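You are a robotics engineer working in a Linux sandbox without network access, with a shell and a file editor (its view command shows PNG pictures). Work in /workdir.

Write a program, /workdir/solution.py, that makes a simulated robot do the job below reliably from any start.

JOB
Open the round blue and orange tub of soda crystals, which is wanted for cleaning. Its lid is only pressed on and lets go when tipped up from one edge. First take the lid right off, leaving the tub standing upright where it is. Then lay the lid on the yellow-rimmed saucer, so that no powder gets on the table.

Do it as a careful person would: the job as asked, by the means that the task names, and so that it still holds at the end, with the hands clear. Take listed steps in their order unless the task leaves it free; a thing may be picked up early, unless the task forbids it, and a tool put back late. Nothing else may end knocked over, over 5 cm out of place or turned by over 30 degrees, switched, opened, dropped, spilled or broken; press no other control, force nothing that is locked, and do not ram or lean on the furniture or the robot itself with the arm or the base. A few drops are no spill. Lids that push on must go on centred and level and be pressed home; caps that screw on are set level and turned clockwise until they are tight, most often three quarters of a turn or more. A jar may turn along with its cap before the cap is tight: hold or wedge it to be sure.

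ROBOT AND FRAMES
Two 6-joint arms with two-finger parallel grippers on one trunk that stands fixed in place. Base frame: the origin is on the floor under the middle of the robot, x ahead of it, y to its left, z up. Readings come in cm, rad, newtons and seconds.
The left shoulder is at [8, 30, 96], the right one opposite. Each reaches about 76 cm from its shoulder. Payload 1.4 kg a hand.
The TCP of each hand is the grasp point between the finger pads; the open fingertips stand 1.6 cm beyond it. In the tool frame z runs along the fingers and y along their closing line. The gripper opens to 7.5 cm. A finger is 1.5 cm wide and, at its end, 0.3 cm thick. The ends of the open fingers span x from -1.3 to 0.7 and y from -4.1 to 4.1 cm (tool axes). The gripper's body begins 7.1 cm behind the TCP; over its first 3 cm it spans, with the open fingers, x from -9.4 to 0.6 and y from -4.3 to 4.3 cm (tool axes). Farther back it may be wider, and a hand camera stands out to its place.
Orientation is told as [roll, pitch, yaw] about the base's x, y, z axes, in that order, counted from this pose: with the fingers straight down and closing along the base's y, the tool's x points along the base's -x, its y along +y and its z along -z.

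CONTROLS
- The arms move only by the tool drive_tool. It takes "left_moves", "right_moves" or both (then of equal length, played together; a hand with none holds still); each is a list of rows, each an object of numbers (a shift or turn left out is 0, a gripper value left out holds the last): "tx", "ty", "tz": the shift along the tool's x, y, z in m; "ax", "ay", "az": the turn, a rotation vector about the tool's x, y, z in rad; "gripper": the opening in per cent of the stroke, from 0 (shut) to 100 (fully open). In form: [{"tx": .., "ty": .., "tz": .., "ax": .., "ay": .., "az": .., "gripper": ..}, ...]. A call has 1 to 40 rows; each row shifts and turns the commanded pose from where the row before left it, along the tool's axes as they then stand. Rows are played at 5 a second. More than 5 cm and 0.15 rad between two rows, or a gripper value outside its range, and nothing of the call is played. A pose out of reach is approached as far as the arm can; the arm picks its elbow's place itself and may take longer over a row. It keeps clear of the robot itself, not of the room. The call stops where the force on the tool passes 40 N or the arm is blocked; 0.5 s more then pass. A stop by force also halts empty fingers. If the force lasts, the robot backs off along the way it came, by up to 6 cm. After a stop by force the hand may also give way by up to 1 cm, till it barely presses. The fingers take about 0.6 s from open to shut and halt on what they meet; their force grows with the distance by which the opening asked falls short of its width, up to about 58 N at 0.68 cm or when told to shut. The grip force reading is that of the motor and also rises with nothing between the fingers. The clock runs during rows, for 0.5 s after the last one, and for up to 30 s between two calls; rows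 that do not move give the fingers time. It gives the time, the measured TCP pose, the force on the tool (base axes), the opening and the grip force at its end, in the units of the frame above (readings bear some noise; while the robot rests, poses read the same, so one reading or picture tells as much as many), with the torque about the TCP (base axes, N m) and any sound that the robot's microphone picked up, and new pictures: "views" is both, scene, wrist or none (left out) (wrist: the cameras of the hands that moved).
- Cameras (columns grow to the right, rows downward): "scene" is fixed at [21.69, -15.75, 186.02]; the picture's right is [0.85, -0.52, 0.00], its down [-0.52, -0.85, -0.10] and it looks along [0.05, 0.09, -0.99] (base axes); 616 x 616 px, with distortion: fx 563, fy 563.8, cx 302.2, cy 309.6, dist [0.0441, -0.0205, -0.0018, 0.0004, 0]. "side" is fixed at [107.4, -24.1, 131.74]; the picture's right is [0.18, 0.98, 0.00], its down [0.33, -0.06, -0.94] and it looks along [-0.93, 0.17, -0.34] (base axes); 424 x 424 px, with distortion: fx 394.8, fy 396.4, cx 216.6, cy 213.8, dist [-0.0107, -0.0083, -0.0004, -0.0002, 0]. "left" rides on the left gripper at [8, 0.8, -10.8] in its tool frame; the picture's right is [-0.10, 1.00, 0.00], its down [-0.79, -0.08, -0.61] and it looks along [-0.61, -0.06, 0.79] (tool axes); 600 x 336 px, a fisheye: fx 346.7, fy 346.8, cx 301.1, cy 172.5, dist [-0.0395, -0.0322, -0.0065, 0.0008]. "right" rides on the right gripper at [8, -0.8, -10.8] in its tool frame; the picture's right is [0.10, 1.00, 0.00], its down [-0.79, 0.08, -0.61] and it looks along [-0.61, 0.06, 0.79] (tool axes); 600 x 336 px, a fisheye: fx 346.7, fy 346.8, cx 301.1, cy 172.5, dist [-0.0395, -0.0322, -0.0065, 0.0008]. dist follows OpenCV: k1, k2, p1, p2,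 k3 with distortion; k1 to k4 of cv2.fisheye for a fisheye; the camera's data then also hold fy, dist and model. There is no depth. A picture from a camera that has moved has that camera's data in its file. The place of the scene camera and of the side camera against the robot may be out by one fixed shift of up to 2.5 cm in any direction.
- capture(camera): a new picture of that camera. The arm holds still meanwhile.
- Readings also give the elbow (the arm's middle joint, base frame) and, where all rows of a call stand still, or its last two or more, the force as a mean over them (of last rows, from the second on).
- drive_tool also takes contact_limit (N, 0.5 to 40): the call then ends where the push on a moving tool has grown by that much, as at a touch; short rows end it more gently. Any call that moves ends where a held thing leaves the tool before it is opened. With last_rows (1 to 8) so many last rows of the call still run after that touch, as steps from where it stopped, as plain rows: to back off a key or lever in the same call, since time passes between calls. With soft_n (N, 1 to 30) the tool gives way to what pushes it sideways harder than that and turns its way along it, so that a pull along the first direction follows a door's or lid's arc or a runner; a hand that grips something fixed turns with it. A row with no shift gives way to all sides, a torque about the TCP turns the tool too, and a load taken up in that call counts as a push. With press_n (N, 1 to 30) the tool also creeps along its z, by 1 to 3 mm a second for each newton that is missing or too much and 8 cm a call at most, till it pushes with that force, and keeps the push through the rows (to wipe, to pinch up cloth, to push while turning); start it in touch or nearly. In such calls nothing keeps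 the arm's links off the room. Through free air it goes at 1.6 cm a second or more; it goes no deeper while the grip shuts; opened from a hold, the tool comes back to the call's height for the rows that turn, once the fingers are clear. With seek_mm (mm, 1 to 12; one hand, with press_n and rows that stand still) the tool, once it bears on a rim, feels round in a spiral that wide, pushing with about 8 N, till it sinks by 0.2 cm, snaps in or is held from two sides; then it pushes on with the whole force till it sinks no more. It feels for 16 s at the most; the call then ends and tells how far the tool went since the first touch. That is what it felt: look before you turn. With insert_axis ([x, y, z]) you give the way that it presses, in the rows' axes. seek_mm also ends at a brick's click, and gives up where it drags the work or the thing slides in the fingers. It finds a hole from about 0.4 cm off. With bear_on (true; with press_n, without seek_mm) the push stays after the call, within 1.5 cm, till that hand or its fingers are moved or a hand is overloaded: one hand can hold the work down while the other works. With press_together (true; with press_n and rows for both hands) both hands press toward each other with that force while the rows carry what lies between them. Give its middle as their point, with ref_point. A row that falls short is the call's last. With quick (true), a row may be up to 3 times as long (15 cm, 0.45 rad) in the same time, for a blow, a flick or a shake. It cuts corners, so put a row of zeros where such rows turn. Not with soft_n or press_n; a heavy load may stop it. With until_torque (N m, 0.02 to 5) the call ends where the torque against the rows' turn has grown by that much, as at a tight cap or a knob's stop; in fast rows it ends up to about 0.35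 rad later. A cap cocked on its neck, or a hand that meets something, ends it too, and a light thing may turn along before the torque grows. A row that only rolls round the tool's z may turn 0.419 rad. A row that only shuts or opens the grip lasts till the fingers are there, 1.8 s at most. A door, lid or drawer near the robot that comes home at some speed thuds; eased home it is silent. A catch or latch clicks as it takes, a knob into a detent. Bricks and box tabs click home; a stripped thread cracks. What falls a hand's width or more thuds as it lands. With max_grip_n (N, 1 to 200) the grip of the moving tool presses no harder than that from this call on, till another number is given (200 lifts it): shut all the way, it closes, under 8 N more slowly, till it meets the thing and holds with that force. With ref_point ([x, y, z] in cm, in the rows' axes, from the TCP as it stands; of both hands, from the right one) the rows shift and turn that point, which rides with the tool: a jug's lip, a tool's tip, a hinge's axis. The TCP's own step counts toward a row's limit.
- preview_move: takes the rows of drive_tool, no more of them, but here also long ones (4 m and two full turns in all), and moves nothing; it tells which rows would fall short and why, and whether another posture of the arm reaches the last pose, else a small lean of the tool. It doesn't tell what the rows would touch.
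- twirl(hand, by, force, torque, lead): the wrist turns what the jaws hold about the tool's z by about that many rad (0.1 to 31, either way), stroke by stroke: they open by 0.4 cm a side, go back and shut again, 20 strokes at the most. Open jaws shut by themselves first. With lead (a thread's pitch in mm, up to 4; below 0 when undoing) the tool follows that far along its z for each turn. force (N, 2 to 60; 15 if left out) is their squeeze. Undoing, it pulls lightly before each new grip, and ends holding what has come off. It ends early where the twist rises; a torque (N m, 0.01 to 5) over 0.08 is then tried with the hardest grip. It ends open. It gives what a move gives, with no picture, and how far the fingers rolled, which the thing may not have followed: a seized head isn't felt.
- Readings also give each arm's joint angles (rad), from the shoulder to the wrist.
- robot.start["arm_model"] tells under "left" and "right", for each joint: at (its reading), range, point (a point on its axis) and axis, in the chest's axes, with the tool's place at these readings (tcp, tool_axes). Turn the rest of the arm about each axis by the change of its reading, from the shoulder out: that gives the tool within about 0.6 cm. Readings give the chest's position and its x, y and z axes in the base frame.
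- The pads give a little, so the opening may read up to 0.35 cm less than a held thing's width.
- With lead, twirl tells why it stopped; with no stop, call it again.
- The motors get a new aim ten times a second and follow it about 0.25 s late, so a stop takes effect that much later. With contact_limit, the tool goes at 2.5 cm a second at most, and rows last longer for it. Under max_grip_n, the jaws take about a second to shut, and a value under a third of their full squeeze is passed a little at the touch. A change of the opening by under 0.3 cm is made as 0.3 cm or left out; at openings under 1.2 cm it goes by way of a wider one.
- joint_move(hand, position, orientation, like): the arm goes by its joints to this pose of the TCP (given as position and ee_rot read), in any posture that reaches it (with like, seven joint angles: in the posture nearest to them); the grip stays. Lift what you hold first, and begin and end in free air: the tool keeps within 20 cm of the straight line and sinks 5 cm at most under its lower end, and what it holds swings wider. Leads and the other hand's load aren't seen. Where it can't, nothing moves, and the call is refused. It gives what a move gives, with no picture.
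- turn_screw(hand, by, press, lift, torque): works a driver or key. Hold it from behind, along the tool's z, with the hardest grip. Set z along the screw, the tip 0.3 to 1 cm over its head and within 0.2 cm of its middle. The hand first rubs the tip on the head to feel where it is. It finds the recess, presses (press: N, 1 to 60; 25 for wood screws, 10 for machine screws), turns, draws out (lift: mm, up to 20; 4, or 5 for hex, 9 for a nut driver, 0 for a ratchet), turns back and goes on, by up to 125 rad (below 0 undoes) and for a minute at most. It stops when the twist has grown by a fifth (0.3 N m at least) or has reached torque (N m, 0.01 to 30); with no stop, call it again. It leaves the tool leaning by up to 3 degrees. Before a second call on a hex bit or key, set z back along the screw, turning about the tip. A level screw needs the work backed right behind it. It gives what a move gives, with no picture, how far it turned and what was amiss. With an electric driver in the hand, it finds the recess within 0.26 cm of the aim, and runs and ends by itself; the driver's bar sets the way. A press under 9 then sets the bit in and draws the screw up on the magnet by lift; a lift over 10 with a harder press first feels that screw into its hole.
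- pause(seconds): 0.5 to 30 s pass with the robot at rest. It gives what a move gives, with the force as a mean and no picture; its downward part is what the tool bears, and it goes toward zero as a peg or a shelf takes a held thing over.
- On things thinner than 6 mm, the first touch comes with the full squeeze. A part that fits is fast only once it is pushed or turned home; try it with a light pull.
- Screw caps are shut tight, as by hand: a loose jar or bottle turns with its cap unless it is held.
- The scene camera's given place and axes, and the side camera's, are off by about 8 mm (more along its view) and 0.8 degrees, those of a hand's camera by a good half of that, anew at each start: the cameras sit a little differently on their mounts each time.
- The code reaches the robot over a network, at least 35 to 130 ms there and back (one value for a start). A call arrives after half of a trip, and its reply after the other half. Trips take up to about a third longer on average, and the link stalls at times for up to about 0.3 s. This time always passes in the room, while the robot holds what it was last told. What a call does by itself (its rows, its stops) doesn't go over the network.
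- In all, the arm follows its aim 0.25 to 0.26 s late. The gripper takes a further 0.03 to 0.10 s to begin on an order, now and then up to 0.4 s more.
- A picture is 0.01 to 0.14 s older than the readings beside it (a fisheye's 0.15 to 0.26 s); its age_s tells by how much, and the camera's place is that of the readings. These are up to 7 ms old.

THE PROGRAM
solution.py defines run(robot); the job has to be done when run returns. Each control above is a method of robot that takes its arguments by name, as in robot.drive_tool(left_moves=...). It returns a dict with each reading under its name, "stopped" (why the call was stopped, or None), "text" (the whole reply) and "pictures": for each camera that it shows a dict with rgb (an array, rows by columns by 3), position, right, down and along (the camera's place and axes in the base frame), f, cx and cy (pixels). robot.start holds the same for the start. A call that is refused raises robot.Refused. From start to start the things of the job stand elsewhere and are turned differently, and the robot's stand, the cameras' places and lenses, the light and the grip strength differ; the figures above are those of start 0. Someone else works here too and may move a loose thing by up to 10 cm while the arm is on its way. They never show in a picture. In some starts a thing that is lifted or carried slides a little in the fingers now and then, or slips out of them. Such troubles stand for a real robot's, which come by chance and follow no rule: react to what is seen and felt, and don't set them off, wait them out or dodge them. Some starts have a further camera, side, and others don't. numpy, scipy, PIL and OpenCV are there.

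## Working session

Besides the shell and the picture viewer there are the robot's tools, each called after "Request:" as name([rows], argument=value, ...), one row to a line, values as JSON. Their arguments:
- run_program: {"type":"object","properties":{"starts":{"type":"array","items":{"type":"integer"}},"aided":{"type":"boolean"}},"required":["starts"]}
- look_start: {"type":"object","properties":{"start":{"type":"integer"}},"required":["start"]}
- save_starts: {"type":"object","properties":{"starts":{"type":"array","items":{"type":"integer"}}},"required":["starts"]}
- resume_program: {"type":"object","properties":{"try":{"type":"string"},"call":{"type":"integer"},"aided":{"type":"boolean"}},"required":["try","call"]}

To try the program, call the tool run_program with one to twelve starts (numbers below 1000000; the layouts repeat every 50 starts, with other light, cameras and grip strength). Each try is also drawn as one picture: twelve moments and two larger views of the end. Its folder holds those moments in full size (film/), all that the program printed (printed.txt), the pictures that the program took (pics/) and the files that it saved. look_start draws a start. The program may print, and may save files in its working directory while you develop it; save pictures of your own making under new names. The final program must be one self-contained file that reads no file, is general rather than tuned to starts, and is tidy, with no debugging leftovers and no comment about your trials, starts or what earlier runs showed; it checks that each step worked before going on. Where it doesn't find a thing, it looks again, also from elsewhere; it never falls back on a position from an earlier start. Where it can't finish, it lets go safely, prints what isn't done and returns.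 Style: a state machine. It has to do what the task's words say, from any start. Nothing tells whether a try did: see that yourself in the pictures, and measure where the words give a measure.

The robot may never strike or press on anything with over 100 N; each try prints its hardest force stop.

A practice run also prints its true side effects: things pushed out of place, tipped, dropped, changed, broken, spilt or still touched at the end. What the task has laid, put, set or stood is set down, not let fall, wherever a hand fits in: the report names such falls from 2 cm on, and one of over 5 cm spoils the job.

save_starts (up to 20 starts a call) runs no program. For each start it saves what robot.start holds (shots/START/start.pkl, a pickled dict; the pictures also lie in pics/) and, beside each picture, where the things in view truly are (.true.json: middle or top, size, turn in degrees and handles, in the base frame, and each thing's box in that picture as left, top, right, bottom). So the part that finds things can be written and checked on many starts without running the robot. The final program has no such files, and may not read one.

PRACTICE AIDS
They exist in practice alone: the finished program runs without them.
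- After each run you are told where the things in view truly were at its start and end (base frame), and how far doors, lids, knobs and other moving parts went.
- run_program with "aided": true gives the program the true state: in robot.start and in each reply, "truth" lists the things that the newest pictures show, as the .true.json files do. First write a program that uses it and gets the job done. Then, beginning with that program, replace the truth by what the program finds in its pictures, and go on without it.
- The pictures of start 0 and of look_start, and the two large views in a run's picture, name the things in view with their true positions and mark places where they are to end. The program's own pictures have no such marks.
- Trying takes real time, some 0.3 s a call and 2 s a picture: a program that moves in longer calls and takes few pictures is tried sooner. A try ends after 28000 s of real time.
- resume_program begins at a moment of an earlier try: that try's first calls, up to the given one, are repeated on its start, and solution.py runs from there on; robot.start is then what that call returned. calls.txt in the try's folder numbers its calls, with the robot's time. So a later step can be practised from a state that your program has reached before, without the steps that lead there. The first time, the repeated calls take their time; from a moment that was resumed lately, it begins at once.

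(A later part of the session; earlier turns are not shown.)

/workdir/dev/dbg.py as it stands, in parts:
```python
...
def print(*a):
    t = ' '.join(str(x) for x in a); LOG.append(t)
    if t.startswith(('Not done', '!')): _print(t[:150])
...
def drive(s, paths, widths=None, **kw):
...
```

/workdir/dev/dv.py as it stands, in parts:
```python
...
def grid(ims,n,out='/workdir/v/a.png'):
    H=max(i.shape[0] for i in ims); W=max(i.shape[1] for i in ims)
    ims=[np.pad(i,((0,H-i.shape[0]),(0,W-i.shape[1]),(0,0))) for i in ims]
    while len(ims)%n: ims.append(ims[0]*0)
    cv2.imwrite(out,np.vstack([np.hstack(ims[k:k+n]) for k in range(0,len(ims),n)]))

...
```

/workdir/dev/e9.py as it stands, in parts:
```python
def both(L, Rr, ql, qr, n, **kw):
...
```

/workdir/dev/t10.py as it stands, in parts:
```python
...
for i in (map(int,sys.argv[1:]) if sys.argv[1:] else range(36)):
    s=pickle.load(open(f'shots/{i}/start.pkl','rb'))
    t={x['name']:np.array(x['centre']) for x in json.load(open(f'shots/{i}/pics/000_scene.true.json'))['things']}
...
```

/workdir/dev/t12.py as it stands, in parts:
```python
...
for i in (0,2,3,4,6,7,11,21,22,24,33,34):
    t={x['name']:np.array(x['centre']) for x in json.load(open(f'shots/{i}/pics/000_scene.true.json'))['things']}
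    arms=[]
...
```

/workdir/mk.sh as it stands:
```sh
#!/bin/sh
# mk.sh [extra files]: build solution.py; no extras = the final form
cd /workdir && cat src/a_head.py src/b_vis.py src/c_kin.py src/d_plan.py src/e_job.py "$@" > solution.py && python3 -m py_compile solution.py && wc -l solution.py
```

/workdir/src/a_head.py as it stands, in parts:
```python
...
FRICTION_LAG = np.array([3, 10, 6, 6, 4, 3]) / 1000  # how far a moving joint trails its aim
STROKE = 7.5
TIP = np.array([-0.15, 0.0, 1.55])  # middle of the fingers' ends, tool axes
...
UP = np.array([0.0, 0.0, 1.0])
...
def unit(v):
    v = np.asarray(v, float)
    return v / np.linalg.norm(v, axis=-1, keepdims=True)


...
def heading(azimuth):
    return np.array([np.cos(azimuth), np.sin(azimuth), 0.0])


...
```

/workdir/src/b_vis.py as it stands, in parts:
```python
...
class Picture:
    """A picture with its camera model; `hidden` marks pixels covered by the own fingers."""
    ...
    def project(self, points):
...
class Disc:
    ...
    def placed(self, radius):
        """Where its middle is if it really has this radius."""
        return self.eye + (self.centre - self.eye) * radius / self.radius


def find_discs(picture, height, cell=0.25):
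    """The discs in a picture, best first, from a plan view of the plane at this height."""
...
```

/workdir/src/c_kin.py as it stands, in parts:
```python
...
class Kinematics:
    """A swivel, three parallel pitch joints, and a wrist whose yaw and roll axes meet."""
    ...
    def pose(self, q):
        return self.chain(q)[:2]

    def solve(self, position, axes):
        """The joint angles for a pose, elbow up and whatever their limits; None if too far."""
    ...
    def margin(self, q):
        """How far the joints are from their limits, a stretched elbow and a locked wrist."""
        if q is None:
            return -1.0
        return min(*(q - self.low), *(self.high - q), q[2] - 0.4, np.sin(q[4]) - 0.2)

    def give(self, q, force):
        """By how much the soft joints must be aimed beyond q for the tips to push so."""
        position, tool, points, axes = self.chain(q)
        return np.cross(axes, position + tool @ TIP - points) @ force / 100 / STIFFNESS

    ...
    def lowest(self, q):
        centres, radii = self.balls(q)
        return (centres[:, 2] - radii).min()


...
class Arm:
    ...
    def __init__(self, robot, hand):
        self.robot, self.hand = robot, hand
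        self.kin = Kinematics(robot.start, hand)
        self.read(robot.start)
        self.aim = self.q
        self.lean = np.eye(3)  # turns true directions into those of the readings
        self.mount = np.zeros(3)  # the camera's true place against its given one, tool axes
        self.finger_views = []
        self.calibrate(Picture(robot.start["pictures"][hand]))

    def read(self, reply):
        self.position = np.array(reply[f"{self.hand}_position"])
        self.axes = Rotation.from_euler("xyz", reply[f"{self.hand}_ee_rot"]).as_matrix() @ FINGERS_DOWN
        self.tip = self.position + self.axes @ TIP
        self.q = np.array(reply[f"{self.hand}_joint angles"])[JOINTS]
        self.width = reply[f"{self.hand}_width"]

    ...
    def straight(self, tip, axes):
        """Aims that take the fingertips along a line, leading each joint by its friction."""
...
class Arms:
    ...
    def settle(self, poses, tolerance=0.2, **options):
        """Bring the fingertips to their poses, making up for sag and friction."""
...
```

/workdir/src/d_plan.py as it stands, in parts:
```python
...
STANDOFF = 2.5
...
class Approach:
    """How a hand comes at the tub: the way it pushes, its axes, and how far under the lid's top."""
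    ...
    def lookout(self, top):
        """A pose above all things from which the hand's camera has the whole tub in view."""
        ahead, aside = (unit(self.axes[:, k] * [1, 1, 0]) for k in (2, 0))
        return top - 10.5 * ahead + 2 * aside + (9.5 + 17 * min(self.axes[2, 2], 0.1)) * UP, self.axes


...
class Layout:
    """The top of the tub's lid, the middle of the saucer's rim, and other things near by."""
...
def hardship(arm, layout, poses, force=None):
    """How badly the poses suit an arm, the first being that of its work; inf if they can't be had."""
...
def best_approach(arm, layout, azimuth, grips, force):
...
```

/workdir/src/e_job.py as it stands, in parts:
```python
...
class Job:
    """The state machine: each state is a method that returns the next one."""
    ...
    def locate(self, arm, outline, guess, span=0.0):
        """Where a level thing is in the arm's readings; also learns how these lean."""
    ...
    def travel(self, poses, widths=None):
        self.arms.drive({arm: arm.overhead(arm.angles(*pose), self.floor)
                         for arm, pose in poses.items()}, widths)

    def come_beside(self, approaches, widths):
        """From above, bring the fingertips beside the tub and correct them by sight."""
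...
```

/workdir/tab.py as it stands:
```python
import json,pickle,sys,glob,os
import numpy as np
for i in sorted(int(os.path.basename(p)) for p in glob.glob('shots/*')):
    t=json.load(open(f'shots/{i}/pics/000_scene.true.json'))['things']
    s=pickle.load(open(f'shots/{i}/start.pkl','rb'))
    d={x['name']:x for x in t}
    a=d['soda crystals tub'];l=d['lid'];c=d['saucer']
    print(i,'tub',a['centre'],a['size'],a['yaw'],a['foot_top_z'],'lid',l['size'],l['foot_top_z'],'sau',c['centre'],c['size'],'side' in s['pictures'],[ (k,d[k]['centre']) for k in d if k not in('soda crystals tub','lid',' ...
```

```bash
cd /workdir && cat > dev/x1.py <<'E'

def push_of(arm):
    G = np.column_stack([arm.kin.give(arm.q, e) for e in np.eye(3)]); w = 1 / FRICTION_LAG
    return np.linalg.lstsq(G * w[:, None], (arm.aim - arm.q) * w, rcond=None)[0]
def flat(az, slant, rel, side):
    inward = heading(az); y = unit(UP - inward * np.tan(np.radians(3 + rel))); z = heading(az + slant); z = unit(z - UP * (z @ y) / y[2])
    return np.column_stack([np.cross(side * y, z), side * y, z])
def sight_tub(s):
    L, R = s.arms.both; rad = np.radians
    for az, slant, rs in ((-98, 20, -25), (-115, 40, -10), (-85, 0, -35)):
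      for side in (1, -1):
        t = Approach(L, heading(rad(az)), flat(rad(az), rad(slant), 3.5, side), 3.0)
        b = Approach(R, -t.inward, flat(rad(az + 180), rad(rs), 0, 1), 3.0)
        ways = t, b
        s.travel({a.arm: a.lookout(s.layout.tub) for a in ways}, {a.arm: STROKE for a in ways})
        for a in ways: s.tops[a.arm] = s.locate(a.arm, tub_outline, s.layout.tub, 7.0)
        s.layout.tub = np.mean([s.tops[a.arm] for a in ways], axis=0)
        s.come_beside(ways, {L: 2.5, R: 0.6}); o = []
        for rel in (-5, 1.5, 3.5, 6, 9):
          try:
            t.axes = flat(rad(az), rad(slant), rel, side); b.depth = 3.0 + 1.3 * np.sign(rel)
            s.arms.drive({a.arm: a.arm.straight(*a.pose(s.tops[a.arm], STANDOFF - 0.7)) for a in ways})
          except Setback: o.append(f'{rel}:x'); continue
          s.come_beside(ways, None)
          s.arms.settle({a.arm: a.pose(s.tops[a.arm], 0.8) for a in ways}, 0.3, pace=1.0)
          s.arms.drive({a.arm: a.arm.straight(*a.pose(s.tops[a.arm], -0.1)) for a in ways}, pace=0.4)
          un = {a.arm: a.arm.aim for a in ways}
          s.arms.drive({a.arm: [un[a.arm] + a.arm.kin.give(a.arm.q, 6 * a.inward)] for a in ways}, pace=0.7)
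          arm = L; base = arm.aim.copy(); z0 = arm.tip[2]
          for f in (4, 8, 11, 14):
              s.arms.drive({arm: [base + arm.kin.give(arm.q, -f * UP)]}, pace=1.0)
              F = push_of(arm)
              if arm.tip[2] < z0 - 0.8: break
          o.append(f"{rel}:{-F[2] / (F @ t.inward):.2f}({z0 - arm.tip[2]:.1f},H{F @ t.inward:.0f})")
          s.arms.drive({a.arm: [un[a.arm]] for a in ways}, pace=1.2, rest=0)
          s.arms.drive({a.arm: a.arm.straight(*a.pose(s.tops[a.arm], STANDOFF)) for a in ways}, pace=1.0)
        print(f'! x{t.inward @ t.axes[:, 0]:+.2f} ' + ' '.join(o))
Job.sight_tub = sight_tub
E
./mk.sh dev/dbg.py dev/x1.py; python3 tab.py 2>/dev/null | head -40
```

```text
1036 solution.py
0 tub [42.8, -0.7, 94.0] [11.0, 11.0, 10.7] -33.0 [88.6, 99.3] lid [11.8, 11.8, 1.0] [98.7, 99.7] sau [39.6, 17.7, 89.5] [14.0, 14.0, 1.9] True [('monitor power button', [40.8, -76.6, 103.6]), ('round stool seat', [9.0, -51.0, 64.3]), ('ramekin', [65.0, -31.8, 90.9])] [30.6, 29.91, 103.35] [23.84, -46.47, 103.51]
1 tub [47.8, -18.1, 94.0] [11.0, 11.0, 10.7] 87.0 [88.6, 99.3] lid [11.8, 11.8, 1.0] [98.7, 99.7] sau [40.7, 16.2, 89.5] [14.0, 14.0, 1.9] True [('ramekin', [53.0, -42.0, 90.9]), ('monitor power button', [40.8, -81.6, 103.6]), ('round stool seat', [9.0, -56.0, 64.3])] [30.59, 30.22, 103.28] [24.57, -47.01, 103.37]
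2 tub [67.5, -23.2, 94.0] [11.0, 11.0, 10.7] -27.0 [88.6, 99.3] lid [11.8, 11.8, 1.0] [98.7, 99.7] sau [58.6, -0.1, 89.5] [14.0, 14.0, 1.9] True [('round stool seat', [14.0, -61.0, 64.3])] [39.95, 29.98, 88.57] [30.62, -29.98, 88.41]
3 tub [68.9, -20.8, 94.0] [11.0, 11.0, 10.7] -126.0 [88.6, 99.3] lid [11.8, 11.8, 1.0] [98.7, 99.7] sau [64.4, -1.7, 89.5] [14.0, 14.0, 1.9] True [('round stool seat', [14.0, -61.0, 64.3])] [39.63, 30.01, 88.5] [30.3, -30.01, 88.42]
4 tub [36.4, -20.1, 94.0] [11.0, 11.0, 10.7] 156.0 [88.6, 99.3] lid [11.8, 11.8, 1.0] [98.7, 99.7] sau [44.0, -3.9, 89.5] [14.0, 14.0, 1.9] True [('ramekin', [53.8, -42.0, 90.9]), ('monitor power button', [40.8, -81.6, 103.6]), ('round stool seat', [9.0, -56.0, 64.3])] [30.6, 29.97, 103.33] [23.67, -46.31, 103.46]
5 tub [46.1, -21.7, 94.0] [11.0, 11.0, 10.7] -121.0 [88.6, 99.3] lid [11.8, 11.8, 1.0] [98.7, 99.7] sau [53.1, 19.9, 89.5] [14.0, 14.0, 1.9] True [('monitor power button', [40.8, -76.6, 103.6]), ('ramekin', [57.7, -37.0, 90.9]), ('round stool seat', [9.0, -51.0, 64.3])] [30.6, 30.01, 103.33] [23.52, -46.25, 103.48]
6 tub [67.5, 12.7, 94.0] [11.0, 11.0, 10.7] 80.0 [88.6, 99.3] lid [11.8, 11.8, 1.0] [98.7, 99.7] sau [67.7, -16.4, 89.5] [14.0, 14.0, 1.9] True [('patterned cushion', [45.0, 51.8, 81.5]), ('backed stool seat', [51.6, 45.3, 68.7])] [39.73, 29.69, 88.53] [39.68, -30.11, 88.46]
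7 tub [51.2, -11.1, 94.0] [11.0, 11.0, 10.7] 83.0 [88.6, 99.3] lid [11.8, 11.8, 1.0] [98.7, 99.7] sau [48.0, 12.2, 89.5] [14.0, 14.0, 1.9] True [('ramekin', [66.3, -42.0, 90.9]), ('round stool seat', [14.0, -56.0, 64.3])] [30.69, 30.21, 88.53] [30.65, -29.81, 88.45]
8 tub [52.5, -17.9, 94.0] [11.0, 11.0, 10.7] -50.0 [88.6, 99.3] lid [11.8, 11.8, 1.0] [98.7, 99.7] sau [38.8, 21.9, 89.5] [14.0, 14.0, 1.9] True [('monitor power button', [40.8, -76.6, 103.6]), ('round stool seat', [9.0, -51.0, 64.3])] [30.77, 30.18, 103.29] [23.68, -46.25, 103.5]
9 tub [53.3, -12.0, 94.0] [11.0, 11.0, 10.7] 154.0 [88.6, 99.3] lid [11.8, 11.8, 1.0] [98.7, 99.7] sau [41.7, 7.6, 89.5] [14.0, 14.0, 1.9] True [('monitor power button', [40.8, -81.6, 103.6]), ('ramekin', [65.0, -45.7, 90.9]), ('round stool seat', [9.0, -56.0, 64.3])] [30.82, 30.1, 103.34] [23.68, -46.4, 103.48]
10 tub [61.1, -14.2, 94.0] [11.0, 11.0, 10.7] -15.0 [88.6, 99.3] lid [11.8, 11.8, 1.0] [98.7, 99.7] sau [43.6, 3.0, 89.5] [14.0, 14.0, 1.9] True [('monitor power button', [40.8, -86.6, 103.6]), ('ramekin', [65.0, -43.9, 90.9]), ('round stool seat', [9.0, -61.0, 64.3])] [30.53, 30.01, 103.33] [23.64, -46.25, 103.45]
11 tub [64.7, -3.2, 94.0] [11.0, 11.0, 10.7] 8.0 [88.6, 99.3] lid [11.8, 11.8, 1.0] [98.7, 99.7] sau [60.7, 25.0, 89.5] [14.0, 14.0, 1.9] True [('monitor power button', [40.8, -76.6, 103.6]), ('round stool seat', [9.0, -51.0, 64.3])] [30.34, 30.19, 103.22] [23.8, -46.1, 103.4]
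12 tub [49.5, -17.0, 94.0] [11.0, 11.0, 10.7] 157.0 [88.6, 99.3] lid [11.8, 11.8, 1.0] [98.7, 99.7] sau [40.5, 14.5, 89.5] [14.0, 14.0, 1.9] True [('monitor power button', [40.8, -76.6, 103.6]), ('round stool seat', [9.0, -51.0, 64.3]), ('ramekin', [65.0, -45.2, 90.9])] [30.62, 29.97, 103.32] [23.69, -46.44, 103.46]
13 tub [52.3, -12.6, 94.0] [11.0, 11.0, 10.7] -46.0 [88.6, 99.3] lid [11.8, 11.8, 1.0] [98.7, 99.7] sau [49.4, 11.9, 89.5] [14.0, 14.0, 1.9] True [('ramekin', [61.9, -37.0, 90.9]), ('round stool seat', [14.0, -51.0, 64.3])] [30.69, 29.99, 88.52] [30.52, -30.04, 88.41]
14 tub [59.7, -5.0, 94.0] [11.0, 11.0, 10.7] -139.0 [88.6, 99.3] lid [11.8, 11.8, 1.0] [98.7, 99.7] sau [43.5, 20.6, 89.5] [14.0, 14.0, 1.9] True [('monitor power button', [40.8, -81.6, 103.6]), ('round stool seat', [9.0, -56.0, 64.3]), ('ramekin', [65.0, -36.8, 90.9])] [30.59, 29.97, 103.31] [23.7, -46.28, 103.42]
15 tub [51.9, -14.4, 94.0] [11.0, 11.0, 10.7] -44.0 [88.6, 99.3] lid [11.8, 11.8, 1.0] [98.7, 99.7] sau [50.5, 18.7, 89.5] [14.0, 14.0, 1.9] True [('round stool seat', [14.0, -56.0, 64.3]), ('ramekin', [70.0, -33.5, 90.9])] [30.88, 30.18, 88.54] [30.63, -29.99, 88.46]
16 tub [51.2, -13.6, 94.0] [11.0, 11.0, 10.7] 134.0 [88.6, 99.3] lid [11.8, 11.8, 1.0] [98.7, 99.7] sau [53.3, 18.4, 89.5] [14.0, 14.0, 1.9] True [('round stool seat', [19.0, -56.0, 64.3]), ('ramekin', [67.3, -42.0, 90.9])] [30.64, 30.06, 88.56] [30.81, -29.81, 88.5]
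17 tub [61.3, -6.9, 94.0] [11.0, 11.0, 10.7] -46.0 [88.6, 99.3] lid [11.8, 11.8, 1.0] [98.7, 99.7] sau [38.9, 9.6, 89.5] [14.0, 14.0, 1.9] True [('monitor power button', [40.8, -86.6, 103.6]), ('ramekin', [65.0, -38.6, 90.9]), ('round stool seat', [9.0, -61.0, 64.3])] [30.58, 30.14, 103.34] [23.69, -46.23, 103.42]
18 tub [54.3, -4.6, 94.0] [11.0, 11.0, 10.7] -77.0 [88.6, 99.3] lid [11.8, 11.8, 1.0] [98.7, 99.7] sau [66.5, 24.0, 89.5] [14.0, 14.0, 1.9] True [('round stool seat', [14.0, -51.0, 64.3])] [30.7, 29.79, 88.53] [30.29, -30.15, 88.45]
19 tub [60.0, -8.4, 94.0] [11.0, 11.0, 10.7] 76.0 [88.6, 99.3] lid [11.8, 11.8, 1.0] [98.7, 99.7] sau [63.5, 20.3, 89.5] [14.0, 14.0, 1.9] True [('monitor power button', [40.8, -81.6, 103.6]), ('round stool seat', [9.0, -56.0, 64.3])] [30.61, 30.07, 103.27] [23.7, -46.26, 103.43]
20 tub [54.6, -16.8, 94.0] [11.0, 11.0, 10.7] 36.0 [88.6, 99.3] lid [11.8, 11.8, 1.0] [98.7, 99.7] sau [59.3, 23.1, 89.5] [14.0, 14.0, 1.9] True [('round stool seat', [14.0, -51.0, 64.3]), ('ramekin', [70.0, -31.4, 90.9])] [30.51, 30.25, 88.42] [30.62, -30.0, 88.41]
21 tub [72.1, -10.9, 94.0] [11.0, 11.0, 10.7] -17.0 [88.6, 99.3] lid [11.8, 11.8, 1.0] [98.7, 99.7] sau [54.4, -0.5, 89.5] [14.0, 14.0, 1.9] True [('ramekin', [80.0, -40.4, 90.9]), ('round stool seat', [24.0, -61.0, 64.3])] [39.69, 29.98, 88.52] [39.82, -30.25, 88.42]
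22 tub [45.8, -10.9, 94.0] [11.0, 11.0, 10.7] 82.0 [88.6, 99.3] lid [11.8, 11.8, 1.0] [98.7, 99.7] sau [54.1, 17.3, 89.5] [14.0, 14.0, 1.9] True [('round stool seat', [14.0, -56.0, 64.3]), ('ramekin', [70.0, -31.2, 90.9])] [30.53, 30.0, 88.65] [30.68, -29.98, 88.45]
23 tub [55.7, -9.3, 94.0] [11.0, 11.0, 10.7] -48.0 [88.6, 99.3] lid [11.8, 11.8, 1.0] [98.7, 99.7] sau [43.6, 16.7, 89.5] [14.0, 14.0, 1.9] True [('monitor power button', [40.8, -81.6, 103.6]), ('round stool seat', [9.0, -56.0, 64.3])] [30.64, 29.94, 103.3] [23.68, -46.25, 103.42]
24 tub [38.2, -17.1, 94.0] [11.0, 11.0, 10.7] 178.0 [88.6, 99.3] lid [11.8, 11.8, 1.0] [98.7, 99.7] sau [52.4, 11.8, 89.5] [14.0, 14.0, 1.9] True [('ramekin', [58.2, -42.0, 90.9]), ('monitor power button', [40.8, -81.6, 103.6]), ('round stool seat', [9.0, -56.0, 64.3])] [30.62, 30.03, 103.37] [23.81, -46.01, 103.37]
25 tub [59.9, -7.1, 94.0] [11.0, 11.0, 10.7] -91.0 [88.6, 99.3] lid [11.8, 11.8, 1.0] [98.7, 99.7] sau [62.6, 14.6, 89.5] [14.0, 14.0, 1.9] True [('ramekin', [65.0, -35.0, 90.9]), ('round stool seat', [9.0, -61.0, 64.3])] [30.57, 29.96, 103.31] [23.68, -46.34, 103.48]
26 tub [62.7, -20.2, 94.0] [11.0, 11.0, 10.7] 173.0 [88.6, 99.3] lid [11.8, 11.8, 1.0] [98.7, 99.7] sau [54.2, 10.3, 89.5] [14.0, 14.0, 1.9] True [('round stool seat', [14.0, -41.0, 64.3]), ('ramekin', [70.0, -35.9, 90.9])] [30.48, 29.77, 88.68] [30.63, -30.03, 88.44]
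27 tub [54.1, -11.2, 94.0] [11.0, 11.0, 10.7] -32.0 [88.6, 99.3] lid [11.8, 11.8, 1.0] [98.7, 99.7] sau [68.3, 6.6, 89.5] [14.0, 14.0, 1.9] True [('monitor power button', [40.8, -81.6, 103.6]), ('round stool seat', [9.0, -56.0, 64.3])] [30.69, 30.02, 102.99] [24.05, -46.67, 103.46]
28 tub [43.9, -15.5, 94.0] [11.0, 11.0, 10.7] -158.0 [88.6, 99.3] lid [11.8, 11.8, 1.0] [98.7, 99.7] sau [38.9, 5.6, 89.5] [14.0, 14.0, 1.9] True [('monitor power button', [40.8, -81.6, 103.6]), ('round stool seat', [9.0, -56.0, 64.3]), ('ramekin', [65.0, -47.2, 90.9])] [30.6, 30.01, 103.2] [23.63, -46.06, 103.37]
29 tub [57.7, -20.5, 94.0] [11.0, 11.0, 10.7] -35.0 [88.6, 99.3] lid [11.8, 11.8, 1.0] [98.7, 99.7] sau [68.7, 8.8, 89.5] [14.0, 14.0, 1.9] True [('ramekin', [70.0, -35.7, 90.9]), ('round stool seat', [14.0, -61.0, 64.3])] [39.8, 29.74, 88.55] [30.85, -29.98, 88.45]
30 tub [38.3, -19.8, 94.0] [11.0, 11.0, 10.7] -169.0 [88.6, 99.3] lid [11.8, 11.8, 1.0] [98.7, 99.7] sau [46.1, 6.4, 89.5] [14.0, 14.0, 1.9] True [('ramekin', [53.7, -42.0, 90.9]), ('monitor power button', [40.8, -81.6, 103.6]), ('round stool seat', [9.0, -56.0, 64.3])] [30.57, 29.86, 103.33] [23.51, -46.07, 103.41]
31 tub [66.2, -12.2, 94.0] [11.0, 11.0, 10.7] -33.0 [88.6, 99.3] lid [11.8, 11.8, 1.0] [98.7, 99.7] sau [46.9, 16.2, 89.5] [14.0, 14.0, 1.9] True [('ramekin', [65.0, -39.9, 90.9]), ('monitor power button', [40.8, -86.6, 103.6]), ('round stool seat', [9.0, -61.0, 64.3])] [30.34, 29.91, 103.26] [23.74, -46.39, 103.46]
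32 tub [53.7, -12.9, 94.0] [11.0, 11.0, 10.7] 88.0 [88.6, 99.3] lid [11.8, 11.8, 1.0] [98.7, 99.7] sau [62.3, 16.2, 89.5] [14.0, 14.0, 1.9] True [('round stool seat', [14.0, -41.0, 64.3]), ('ramekin', [70.0, -35.5, 90.9])] [30.5, 30.0, 88.8] [30.61, -30.0, 88.42]
33 tub [40.3, -11.7, 94.0] [11.0, 11.0, 10.7] 162.0 [88.6, 99.3] lid [11.8, 11.8, 1.0] [98.7, 99.7] sau [38.7, 10.9, 89.5] [14.0, 14.0, 1.9] True [('ramekin', [52.1, -42.0, 90.9]), ('monitor power button', [40.8, -81.6, 103.6]), ('round stool seat', [9.0, -56.0, 64.3])] [30.59, 30.26, 103.32] [23.66, -46.24, 103.39]
34 tub [49.8, 5.4, 94.0] [11.0, 11.0, 10.7] -89.0 [88.6, 99.3] lid [11.8, 11.8, 1.0] [98.7, 99.7] sau [52.9, 21.9, 89.5] [14.0, 14.0, 1.9] True [('round stool seat', [14.0, -56.0, 64.3]), ('ramekin', [70.0, -29.8, 90.9])] [30.55, 30.11, 88.39] [30.62, -30.02, 88.37]
35 tub [39.4, -16.4, 94.0] [11.0, 11.0, 10.7] 106.0 [88.6, 99.3] lid [11.8, 11.8, 1.0] [98.7, 99.7] sau [41.8, 15.5, 89.5] [14.0, 14.0, 1.9] True [('ramekin', [52.5, -47.0, 90.9]), ('monitor power button', [40.8, -86.6, 103.6]), ('round stool seat', [9.0, -61.0, 64.3])] [30.55, 30.03, 103.28] [23.68, -46.33, 103.43]
```

Request:
run_program(starts=[23,14], aided=true)

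```text
start 23: the program ran to its end; ended at 92 s after 67 calls; force stops 0; side effects: tub with lid is still touched; saucer is still touched; picture: runs/020_start23/film.png
truly, at the start (base frame, cm): soda crystals tub middle [55.7, -9.3, 94.0], turned -48.0 degrees; lid middle [55.7, -9.3, 99.2], turned -48.0 degrees; saucer middle [43.6, 16.7, 89.5], turned -164.0 degrees; monitor power button middle [40.8, -81.6, 103.6], slid to -0.0 (shut 0.0, open 0.2); round stool seat middle [9.0, -56.0, 64.3], turned to -0.0 degrees (shut -1350.0, open 4050.0)
truly, at the end (base frame, cm): soda crystals tub middle [57.1, -9.2, 94.0], turned -49.0 degrees; lid middle [57.1, -9.2, 99.2], turned -49.0 degrees; saucer middle [44.6, 15.1, 89.5], turned -165.0 degrees; ramekin middle [65.0, -28.4, 90.9], turned -90.0 degrees
truly, parts that move: monitor power button slides from 0 (shut) to 2 (open) mm: -0 at the start, -0 to -0 on the way, -0 at the end; round stool seat turns from -1350 (shut) to 4050 (open) degrees: -0 at the start, -0 to -0 on the way, -0 at the end
Not done: stopped in row 4 (left hand): the arm was blocked (forearm on something outside); the commanded pose is now the measured one

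start 14: the program ran to its end; ended at 222 s after 188 calls; force stops 0; side effects: tub with lid is still touched; picture: runs/020_start14/film.png
truly, at the start (base frame, cm): soda crystals tub middle [59.7, -5.0, 94.0], turned -139.0 degrees; lid middle [59.7, -5.0, 99.2], turned -139.0 degrees; saucer middle [43.5, 20.6, 89.5], turned -14.0 degrees; monitor power button middle [40.8, -81.6, 103.6], slid to -0.0 (shut 0.0, open 0.2); round stool seat middle [9.0, -56.0, 64.3], turned to -0.0 degrees (shut -1350.0, open 4050.0); ramekin middle [65.0, -36.8, 90.9], turned -90.0 degrees
truly, at the end (base frame, cm): soda crystals tub middle [61.4, -4.2, 94.0], turned -124.0 degrees; lid middle [61.4, -4.2, 99.2], turned -124.0 degrees; saucer middle [45.0, 21.7, 89.5], turned -12.0 degrees; ramekin middle [65.0, -36.8, 90.9], turned -90.0 degrees
truly, parts that move: monitor power button slides from 0 (shut) to 2 (open) mm: -0 at the start, -0 to -0 on the way, -0 at the end; round stool seat turns from -1350 (shut) to 4050 (open) degrees: -0 at the start, -0 to -0 on the way, -0 at the end
! x-0.33 -5:0.86(2.5,H6) 1.5:0.93(2.1,H6) 3.5:0.87(1.2,H7) 6:0.92(0.8,H8) 9:0.75(1.4,H7)
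Not done: stopped in row 3 (left hand): the arm was blocked (forearm on something outside); the commanded pose is now the measured one
```

```bash
cd /workdir && python3 - <<'E'
s=open('dev/x1.py').read()
a=s.index("    for az, slant, rs in"); b=s.index("        ways = t, b")
s=s[:a]+'''    T = {x['name']: np.array(x['centre']) for x in s.robot.start['truth']}
    s.layout = Layout(T['lid'] + .5 * UP, T['saucer'] + UP, [T['ramekin']] if 'ramekin' in T else [])
    def hold(az):
        for sl in (-30, -20, -10, 0, 10, 20, 30):
            for side in (1, -1): yield flat(az, rad(sl), 0, side), rad(sl) ** 2
    for c in {51: (0, 20, -40), 54: (40, -20, 50)}.get(int(T['lid'][0]), (-50, 30, 0)):
      best = np.inf,
      for az in range(-140, -40, 10):
        for L, R, a0 in ((*s.arms.both, az), (*s.arms.both[::-1], az + 180)):
          for side in (1, -1):
            slant = -c * side
            ts = [Approach(L, heading(rad(a0)), flat(rad(a0), rad(slant), r, side), 3.0) for r in (-12, 6, -5)]
            cost = sum(hardship(L, s.layout, [t.pose(s.layout.tub), t.pose(s.layout.tub, 2.5), t.lookout(s.layout.tub)], 8 * t.inward) for t in ts)
            if cost < best[0]:
                e, b = best_approach(R, s.layout, rad(a0 + 180), hold, 8)
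                if cost + e < best[0]: best = cost + e, ts[2], b, a0, slant, side
      if best[0] == np.inf: print('! none', c); continue
      if 1:
        _, t, b, az, slant, side = best; L, R = t.arm, b.arm
'''+s[b:]
s=s.replace("for rel in (-5, 1.5, 3.5, 6, 9):","for rel in (3.5, 6, -3, -8, -12, -17):")
s=s.replace("print(f'! x{t.inward @ t.axes[:, 0]:+.2f} ' + ' '.join(o))","print(f'! {L.hand[0]} x{t.inward @ t.axes[:, 0]:+.2f} ' + ' '.join(o))")
open('dev/x1.py','w').write(s)
E
./mk.sh dev/dbg.py dev/x1.py
```

```text
1051 solution.py
```

Request:
run_program(starts=[16,27,29], aided=true)

```text
start 16: the program ran to its end; ended at 124 s after 91 calls; force stops 0; side effects: none; picture: runs/021_start16/film.png
truly, at the start (base frame, cm): soda crystals tub middle [51.2, -13.6, 94.0], turned 134.0 degrees; lid middle [51.2, -13.6, 99.2], turned 134.0 degrees; saucer middle [53.3, 18.4, 89.5], turned -50.0 degrees; round stool seat middle [19.0, -56.0, 64.3], turned to -0.0 degrees (shut -1350.0, open 4050.0); ramekin middle [67.3, -42.0, 90.9], turned -90.0 degrees
truly, at the end (base frame, cm): soda crystals tub middle [53.3, -13.2, 94.0], turned 127.0 degrees; lid middle [53.3, -13.2, 99.2], turned 127.0 degrees; saucer middle [53.3, 18.4, 89.5], turned -50.0 degrees; ramekin middle [67.3, -42.0, 90.9], turned -90.0 degrees
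truly, parts that move: round stool seat turns from -1350 (shut) to 4050 (open) degrees: -0 at the start, -0 to -0 on the way, -0 at the end
! none 0
! none 20
! l x-0.61 3.5:1.08(2.9,H6) 6:1.03(3.5,H6) -3:1.17(2.8,H5) -8:1.04(2.2,H5) -12:1.02(2.8,H5) -17:-0.12(4.2,H5)

start 27: the program ran to its end; ended at 312 s after 256 calls; force stops 0; side effects: none; picture: runs/021_start27/film.png
truly, at the start (base frame, cm): soda crystals tub middle [54.1, -11.2, 94.0], turned -32.0 degrees; lid middle [54.1, -11.2, 99.2], turned -32.0 degrees; saucer middle [68.3, 6.6, 89.5], turned 87.0 degrees; monitor power button middle [40.8, -81.6, 103.6], slid to -0.0 (shut 0.0, open 0.2); round stool seat middle [9.0, -56.0, 64.3], turned to -0.0 degrees (shut -1350.0, open 4050.0)
truly, at the end (base frame, cm): soda crystals tub middle [57.0, -11.2, 94.0], turned -33.0 degrees; lid middle [57.0, -11.2, 99.2], turned -33.0 degrees; saucer middle [68.3, 6.6, 89.5], turned 87.0 degrees; ramekin middle [69.5, -42.0, 90.9], turned -90.0 degrees
truly, parts that move: monitor power button slides from 0 (shut) to 2 (open) mm: -0 at the start, -0 to -0 on the way, -0 at the end; round stool seat turns from -1350 (shut) to 4050 (open) degrees: -0 at the start, -0 to -0 on the way, -0 at the end
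! l x+0.61 3.5:1.01(2.3,H7) 6:1.11(1.2,H7) -3:1.26(2.5,H5) -8:0.12(3.2,H4) -12:-0.11(3.0,H3) -17:-0.07(3.1,H4)
! l x-0.32 3.5:1.58(2.6,H4) 6:1.08(0.8,H7) -3:1.47(3.0,H4) -8:1.06(2.3,H6) -12:1.03(2.5,H6) -17:1.00(2.4,H6)
! l x+0.73 3.5:0.01(3.0,H5) 6:0.12(2.0,H5) -3:0.11(3.5,H5) -8:-0.01(3.3,H6) -12:0.03(3.3,H6) -17:-0.08(3.1,H5)

start 29: the program ran to its end; ended at 234 s after 173 calls; force stops 0; side effects: none; picture: runs/021_start29/film.png
truly, at the start (base frame, cm): soda crystals tub middle [57.7, -20.5, 94.0], turned -35.0 degrees; lid middle [57.7, -20.5, 99.2], turned -35.0 degrees; saucer middle [68.7, 8.8, 89.5], turned -167.0 degrees; ramekin middle [70.0, -35.7, 90.9], turned -90.0 degrees; round stool seat middle [14.0, -61.0, 64.3], turned to -0.0 degrees (shut -1350.0, open 4050.0)
truly, at the end (base frame, cm): soda crystals tub middle [59.9, -20.6, 94.0], turned -24.0 degrees; lid middle [59.9, -20.6, 99.2], turned -24.0 degrees; saucer middle [68.7, 8.8, 89.5], turned -167.0 degrees; ramekin middle [70.0, -35.7, 90.9], turned -90.0 degrees
truly, parts that move: round stool seat turns from -1350 (shut) to 4050 (open) degrees: -0 at the start, -0 to -0 on the way, -0 at the end
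! l x-0.73 3.5:0.14(3.7,H4) 6:0.22(4.1,H5) -3:-0.45(4.5,H2) -8:-0.53(4.7,H3) -12:-0.31(4.7,H4) -17:-0.72(4.5,H3)
! l x+0.47 3.5:0.88(1.8,H6) 6:0.90(0.9,H7) -3:1.05(3.3,H5) -8:0.89(3.4,H7) -12:0.92(3.0,H7) -17:0.59(1.2,H7)
! none 0
```

```bash
cd /workdir
cat > dev/t17.py <<'E'
exec(open('dev/dv.py').read())
s=pickle.load(open('shots/7/start.pkl','rb')); k=Kinematics(s,'right'); print(k.low,k.high,k.wrist,abs(k.links))
for tub in ([68,-22],[72,-11],[52,-12],[37,-20],[43,-1],[67,13]):
  for up in (1,-1):
    o=''
    for dip in (20,30,40):
        ok=[]
        for h in range(0,121,10):
            d=np.radians(dip); z=heading(np.radians(h))*np.cos(d)-UP*np.sin(d); x=up*unit(UP-z*z[2]); R=np.column_stack([x,np.cross(z,x),z])
            tip=np.r_[tub,97]-3.9*heading(np.radians(h)); q=k.solve(tip-R@TIP,R)
            if k.margin(q)>0.1 and k.lowest(q)>89.6: ok.append(h)
        o+=f' dip{dip}: {ok[:1]+ok[-1:]}'
    print(tub,'cam',up,o)
E
python3 dev/t17.py
```

```text
[-2.58 -1.54  0.03 -1.54  0.03 -2.06] [3.02 2.06 3.05 1.54 3.11 2.06] [ -4.4   -0.01 -16.63] [ 4.55 26.4  25.22  7.41]
[68, -22] cam 1  dip20: [] dip30: [] dip40: []
[68, -22] cam -1  dip20: [0, 60] dip30: [0, 50] dip40: [0, 50]
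[72, -11] cam 1  dip20: [] dip30: [] dip40: []
[72, -11] cam -1  dip20: [0, 60] dip30: [0, 50] dip40: [10, 30]
[52, -12] cam 1  dip20: [80, 90] dip30: [80, 90] dip40: [80, 90]
[52, -12] cam -1  dip20: [0, 80] dip30: [0, 90] dip40: [0, 80]
[37, -20] cam 1  dip20: [60, 80] dip30: [60, 80] dip40: [60, 90]
[37, -20] cam -1  dip20: [0, 70] dip30: [0, 80] dip40: [0, 90]
[43, -1] cam 1  dip20: [100, 100] dip30: [90, 100] dip40: [90, 110]
[43, -1] cam -1  dip20: [0, 100] dip30: [0, 100] dip40: [0, 100]
[67, 13] cam 1  dip20: [] dip30: [] dip40: []
[67, 13] cam -1  dip20: [10, 60] dip30: [] dip40: []
```

```bash
cd /workdir && cat > dev/t18.py <<'E'
exec(open('dev/dv.py').read())
ims=[]
for i in range(36):
    s=pickle.load(open(f'shots/{i}/start.pkl','rb')); p=Picture(s['pictures']['scene'])
    t={x['name']:np.array(x['centre']) for x in json.load(open(f'shots/{i}/pics/000_scene.true.json'))['things']}
    xs,ys=np.arange(95,20,-0.4),np.arange(45,-65,-0.4); g=np.stack(np.meshgrid(xs,ys,[92.],indexing='ij'),-1)[:,:,0]
    u=p.project(g).astype(np.float32); im=cv2.remap(p.rgb[:,:,::-1],u[...,0],u[...,1],1).astype(np.uint8)
    cv2.putText(im,f"{i} {'R' if 'ramekin' in t else ''}",(3,14),0,0.5,(0,255,255),1); ims.append(im)
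grid(ims,6)
E
python3 dev/t18.py
```

```text
(no output)
```

View /workdir/v/a.png

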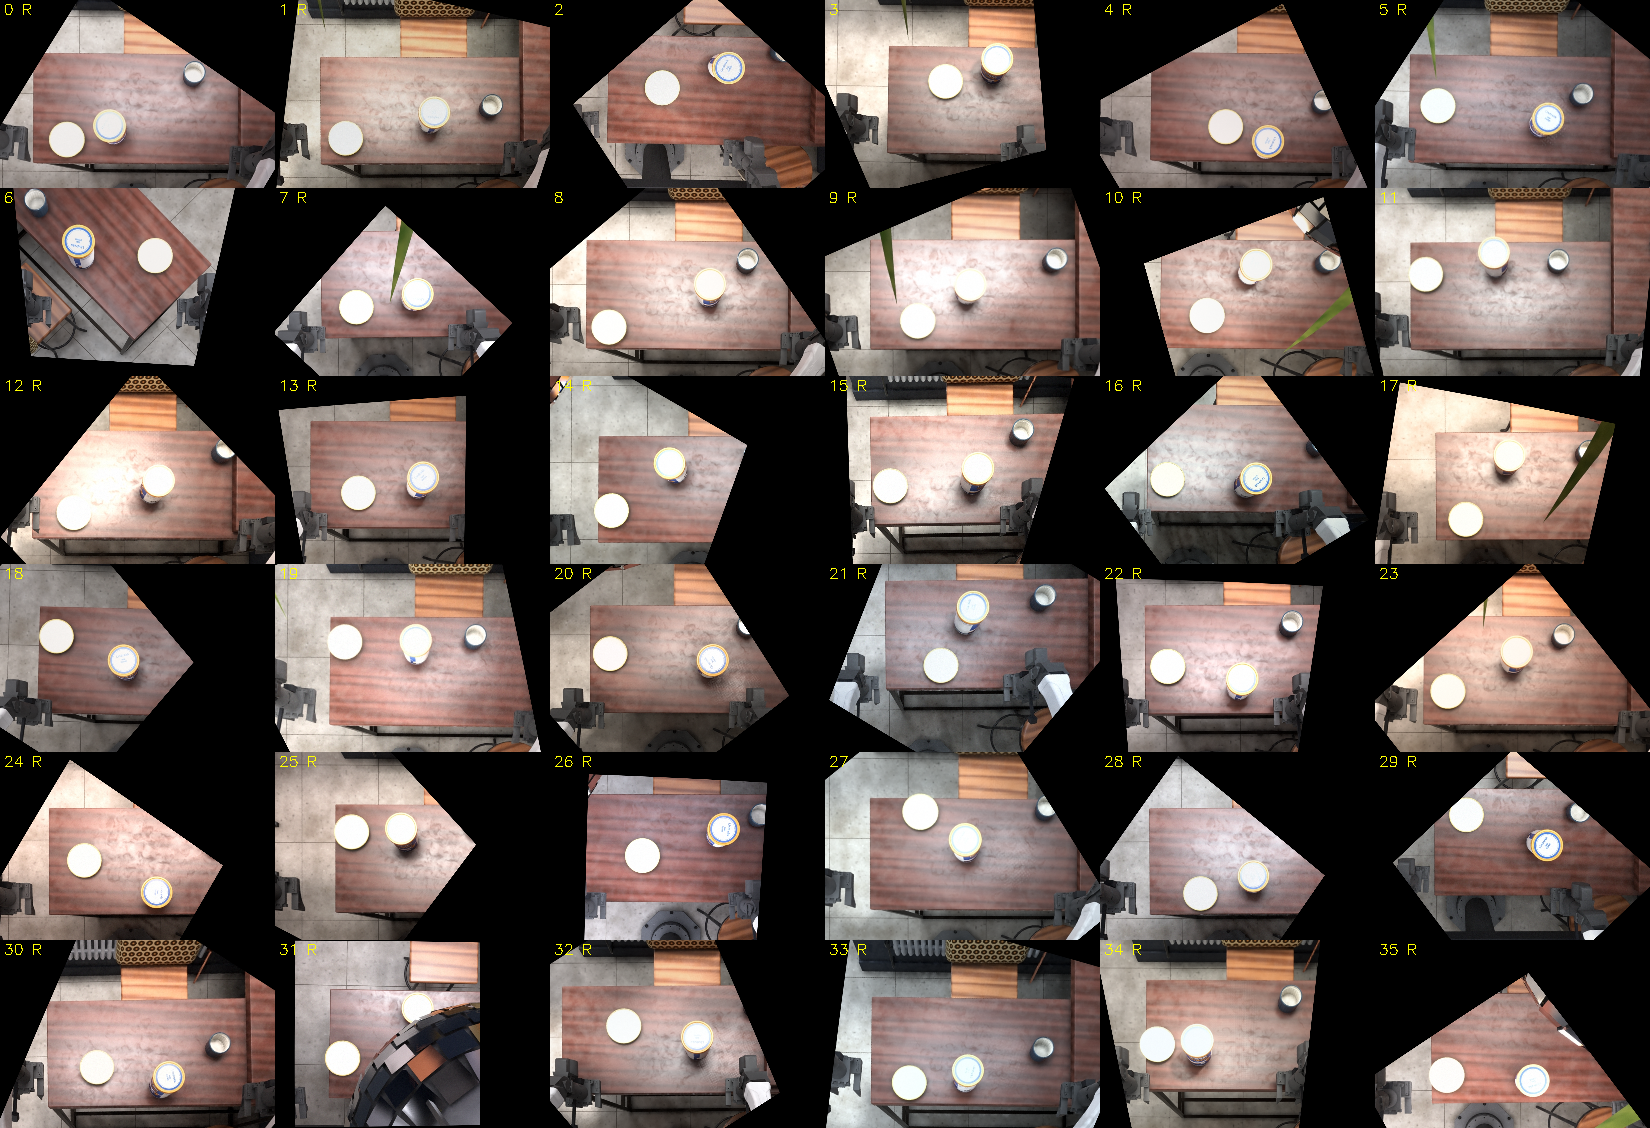

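```bash
cd /workdir && cat > dev/t19.py <<'E'
exec(open('dev/dv.py').read())
from multiprocessing import Pool
def one(i):
    s=pickle.load(open(f'shots/{i}/start.pkl','rb'))
    t={x['name']:np.array(x['centre']) for x in json.load(open(f'shots/{i}/pics/000_scene.true.json'))['things']}
    o=f'{i:2d}'
    for cam in ('scene','side'):
        if cam not in s['pictures']: continue
        o+=' ||'
        for d in find_discs(Picture(s['pictures'][cam]),95.):
            el=d.placed(5.9)-t['lid']-.5*UP; es=d.placed(7)-t['saucer']-UP
            k,e=('L',el) if np.linalg.norm(el[:2])<np.linalg.norm(es[:2]) else ('S',es)
            if np.linalg.norm(e[:2])>6: k='?'
            o+=f" {k} {d.score:.2f} b{d.band:.0f}"+(f" e{np.linalg.norm(e[:2]):.0f},{e[2]:.0f}" if k!='?' else '')+';'
    return o
print('\n'.join(Pool(8).map(one,range(36))))
E
nproc; python3 dev/t19.py; python3 - <<'E'
import pickle,numpy as np
np.set_printoptions(precision=3,suppress=True)
J=pickle.load(open('/workdir/runs/018_start5/joints.pkl','rb'))
for j in J[-3:]: print(j['n'],j['hand'],j['path'][-1]-j['q0'],j['F'])
E
```

```text
2
 0 || S 1.44 b7 e1,3; L 1.41 b42 e1,2; || S 1.50 b20 e1,2; L 1.49 b49 e1,1;
 1 || S 1.36 b7 e1,1; L 1.32 b43 e0,-1; || L 1.49 b57 e1,1; S 1.36 b20 e2,3;
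 2 || S 1.33 b4 e2,3; L 1.30 b69 e1,0; || S 1.38 b18 e1,1; L 1.19 b51 e0,1;
 3 || L 1.43 b53 e2,-1; S 1.34 b5 e2,1; ? 0.55 b-0; || S 1.42 b17 e2,2; L 1.41 b48 e2,1;
 4 || S 1.40 b7 e1,1; L 1.40 b75 e1,0; || S 1.51 b24 e1,2; L 0.59 b42 e6,-0;
 5 || L 1.44 b73 e0,1; S 1.43 b8 e1,3; ? 0.43 b2; || S 1.47 b17 e1,2; L 1.38 b63 e1,2;
 6 || S 1.44 b6 e0,3; L 1.34 b84 e1,2; || L 1.43 b60 e1,2; S 1.39 b8 e1,2;
 7 || L 1.36 b54 e0,-1; S 1.26 b2 e1,-1; || L 1.50 b59 e1,2; S 1.46 b10 e1,2;
 8 || S 1.39 b7 e1,3; L 1.26 b28 e2,-1; || L 1.47 b57 e2,1; S 1.45 b17 e1,2;
 9 || S 1.30 b7 e0,4; L 1.12 b18 e1,1; || S 1.37 b16 e2,3; L 1.36 b37 e0,2;
10 || L 1.30 b39 e2,1; S 1.11 b3 e1,4; || L 1.48 b47 e1,1; S 1.25 b11 e3,3;
11 || L 1.42 b32 e2,-1; S 1.38 b10 e0,1; || L 1.44 b46 e1,2; S 1.42 b22 e3,3;
12 || L 1.12 b23 e1,-1; S 0.77 b3 e1,3; || L 1.36 b50 e4,3; ? 1.31 b9;
13 || L 1.35 b58 e0,-1; S 1.31 b7 e1,1; || S 1.48 b19 e1,2; L 1.47 b60 e0,2;
14 || L 1.44 b65 e2,-1; S 1.36 b6 e2,1; || L 1.50 b70 e2,0; S 1.50 b24 e1,2;
15 || L 1.25 b46 e2,-0; S 1.23 b2 e1,1; || S 1.46 b21 e3,2; L 1.34 b45 e1,1; ? 0.45 b-0;
16 || L 1.29 b64 e2,-2; S 1.20 b2 e1,-0; || L 1.49 b58 e2,1; S 1.49 b14 e0,2;
17 || S 1.41 b8 e1,1; L 1.17 b32 e1,-1; || L 1.20 b33 e1,2; S 0.63 b23 e1,1;
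18 || L 1.43 b74 e1,-1; S 1.39 b7 e1,-1; || L 1.50 b67 e1,1; S 1.43 b14 e1,2;
19 || L 1.32 b19 e3,1; S 1.25 b4 e4,3; || L 1.41 b42 e0,0; S 1.37 b19 e2,2;
20 || S 1.39 b11 e2,1; L 1.35 b83 e2,0; || L 1.46 b67 e1,2; S 1.41 b21 e3,3;
21 || L 1.47 b52 e2,0; S 1.38 b5 e1,1; || L 1.36 b54 e1,2; S 1.36 b15 e2,2;
22 || S 1.36 b8 e1,3; L 1.31 b64 e1,0; || S 1.49 b17 e1,2; L 1.42 b48 e1,2;
23 || S 1.40 b10 e1,3; L 1.36 b33 e2,1; || S 1.50 b31 e2,2; L 1.31 b48 e0,2;
24 || L 1.36 b87 e0,-1; S 1.32 b10 e1,1; || S 1.45 b13 e1,2; L 1.02 b57 e0,2;
25 || S 1.37 b10 e1,3; L 1.36 b48 e1,1; || L 1.48 b46 e1,1; S 1.41 b15 e2,2;
26 || S 1.22 b2 e2,3; L 1.21 b94 e2,0; || S 1.39 b16 e2,2; L 1.10 b67 e1,1;
27 || L 1.44 b46 e2,2; S 1.39 b7 e1,6; || S 1.45 b17 e0,2; L 1.17 b50 e1,2;
28 || S 1.38 b3 e0,-1; L 1.35 b59 e1,-1; || S 1.48 b20 e1,2; L 1.40 b59 e1,1;
29 || L 1.31 b96 e1,-1; S 1.12 b4 e1,1; || S 1.49 b16 e1,3; L 1.39 b55 e0,2;
30 || L 1.40 b67 e1,-1; S 1.33 b6 e1,-0; || S 1.49 b22 e1,1; L 1.30 b66 e1,1;
31 || S 1.42 b9 e2,3; L 0.96 b39 e1,1; || S 1.50 b20 e0,3; L 1.41 b37 e1,2;
32 || S 1.36 b6 e2,3; L 1.29 b61 e1,0; || L 1.46 b83 e0,0; S 1.39 b9 e1,1;
33 || L 1.47 b43 e1,-1; S 1.45 b8 e1,1; || L 1.49 b50 e1,0; S 1.49 b19 e1,1;
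34 || S 1.23 b6 e1,4; L 1.12 b16 e0,2; || L 1.35 b32 e0,2; S 1.27 b11 e3,3; ? 0.47 b7;
35 || L 1.34 b24 e1,2; S 1.07 b1 e1,4; || S 1.23 b7 e3,3; L 0.60 b16 e0,2;
26 left [ 0.086  0.043  0.006  0.106 -0.142  0.027] [3.2, 12.2, 3.9]
27 left [ 0.086  0.054  0.013  0.133 -0.143  0.029] [4.3, 13.5, 6.5]
28 left [ 0.086  0.063  0.021  0.159 -0.147  0.03 ] [0.1, 2.0, 0.3]
```

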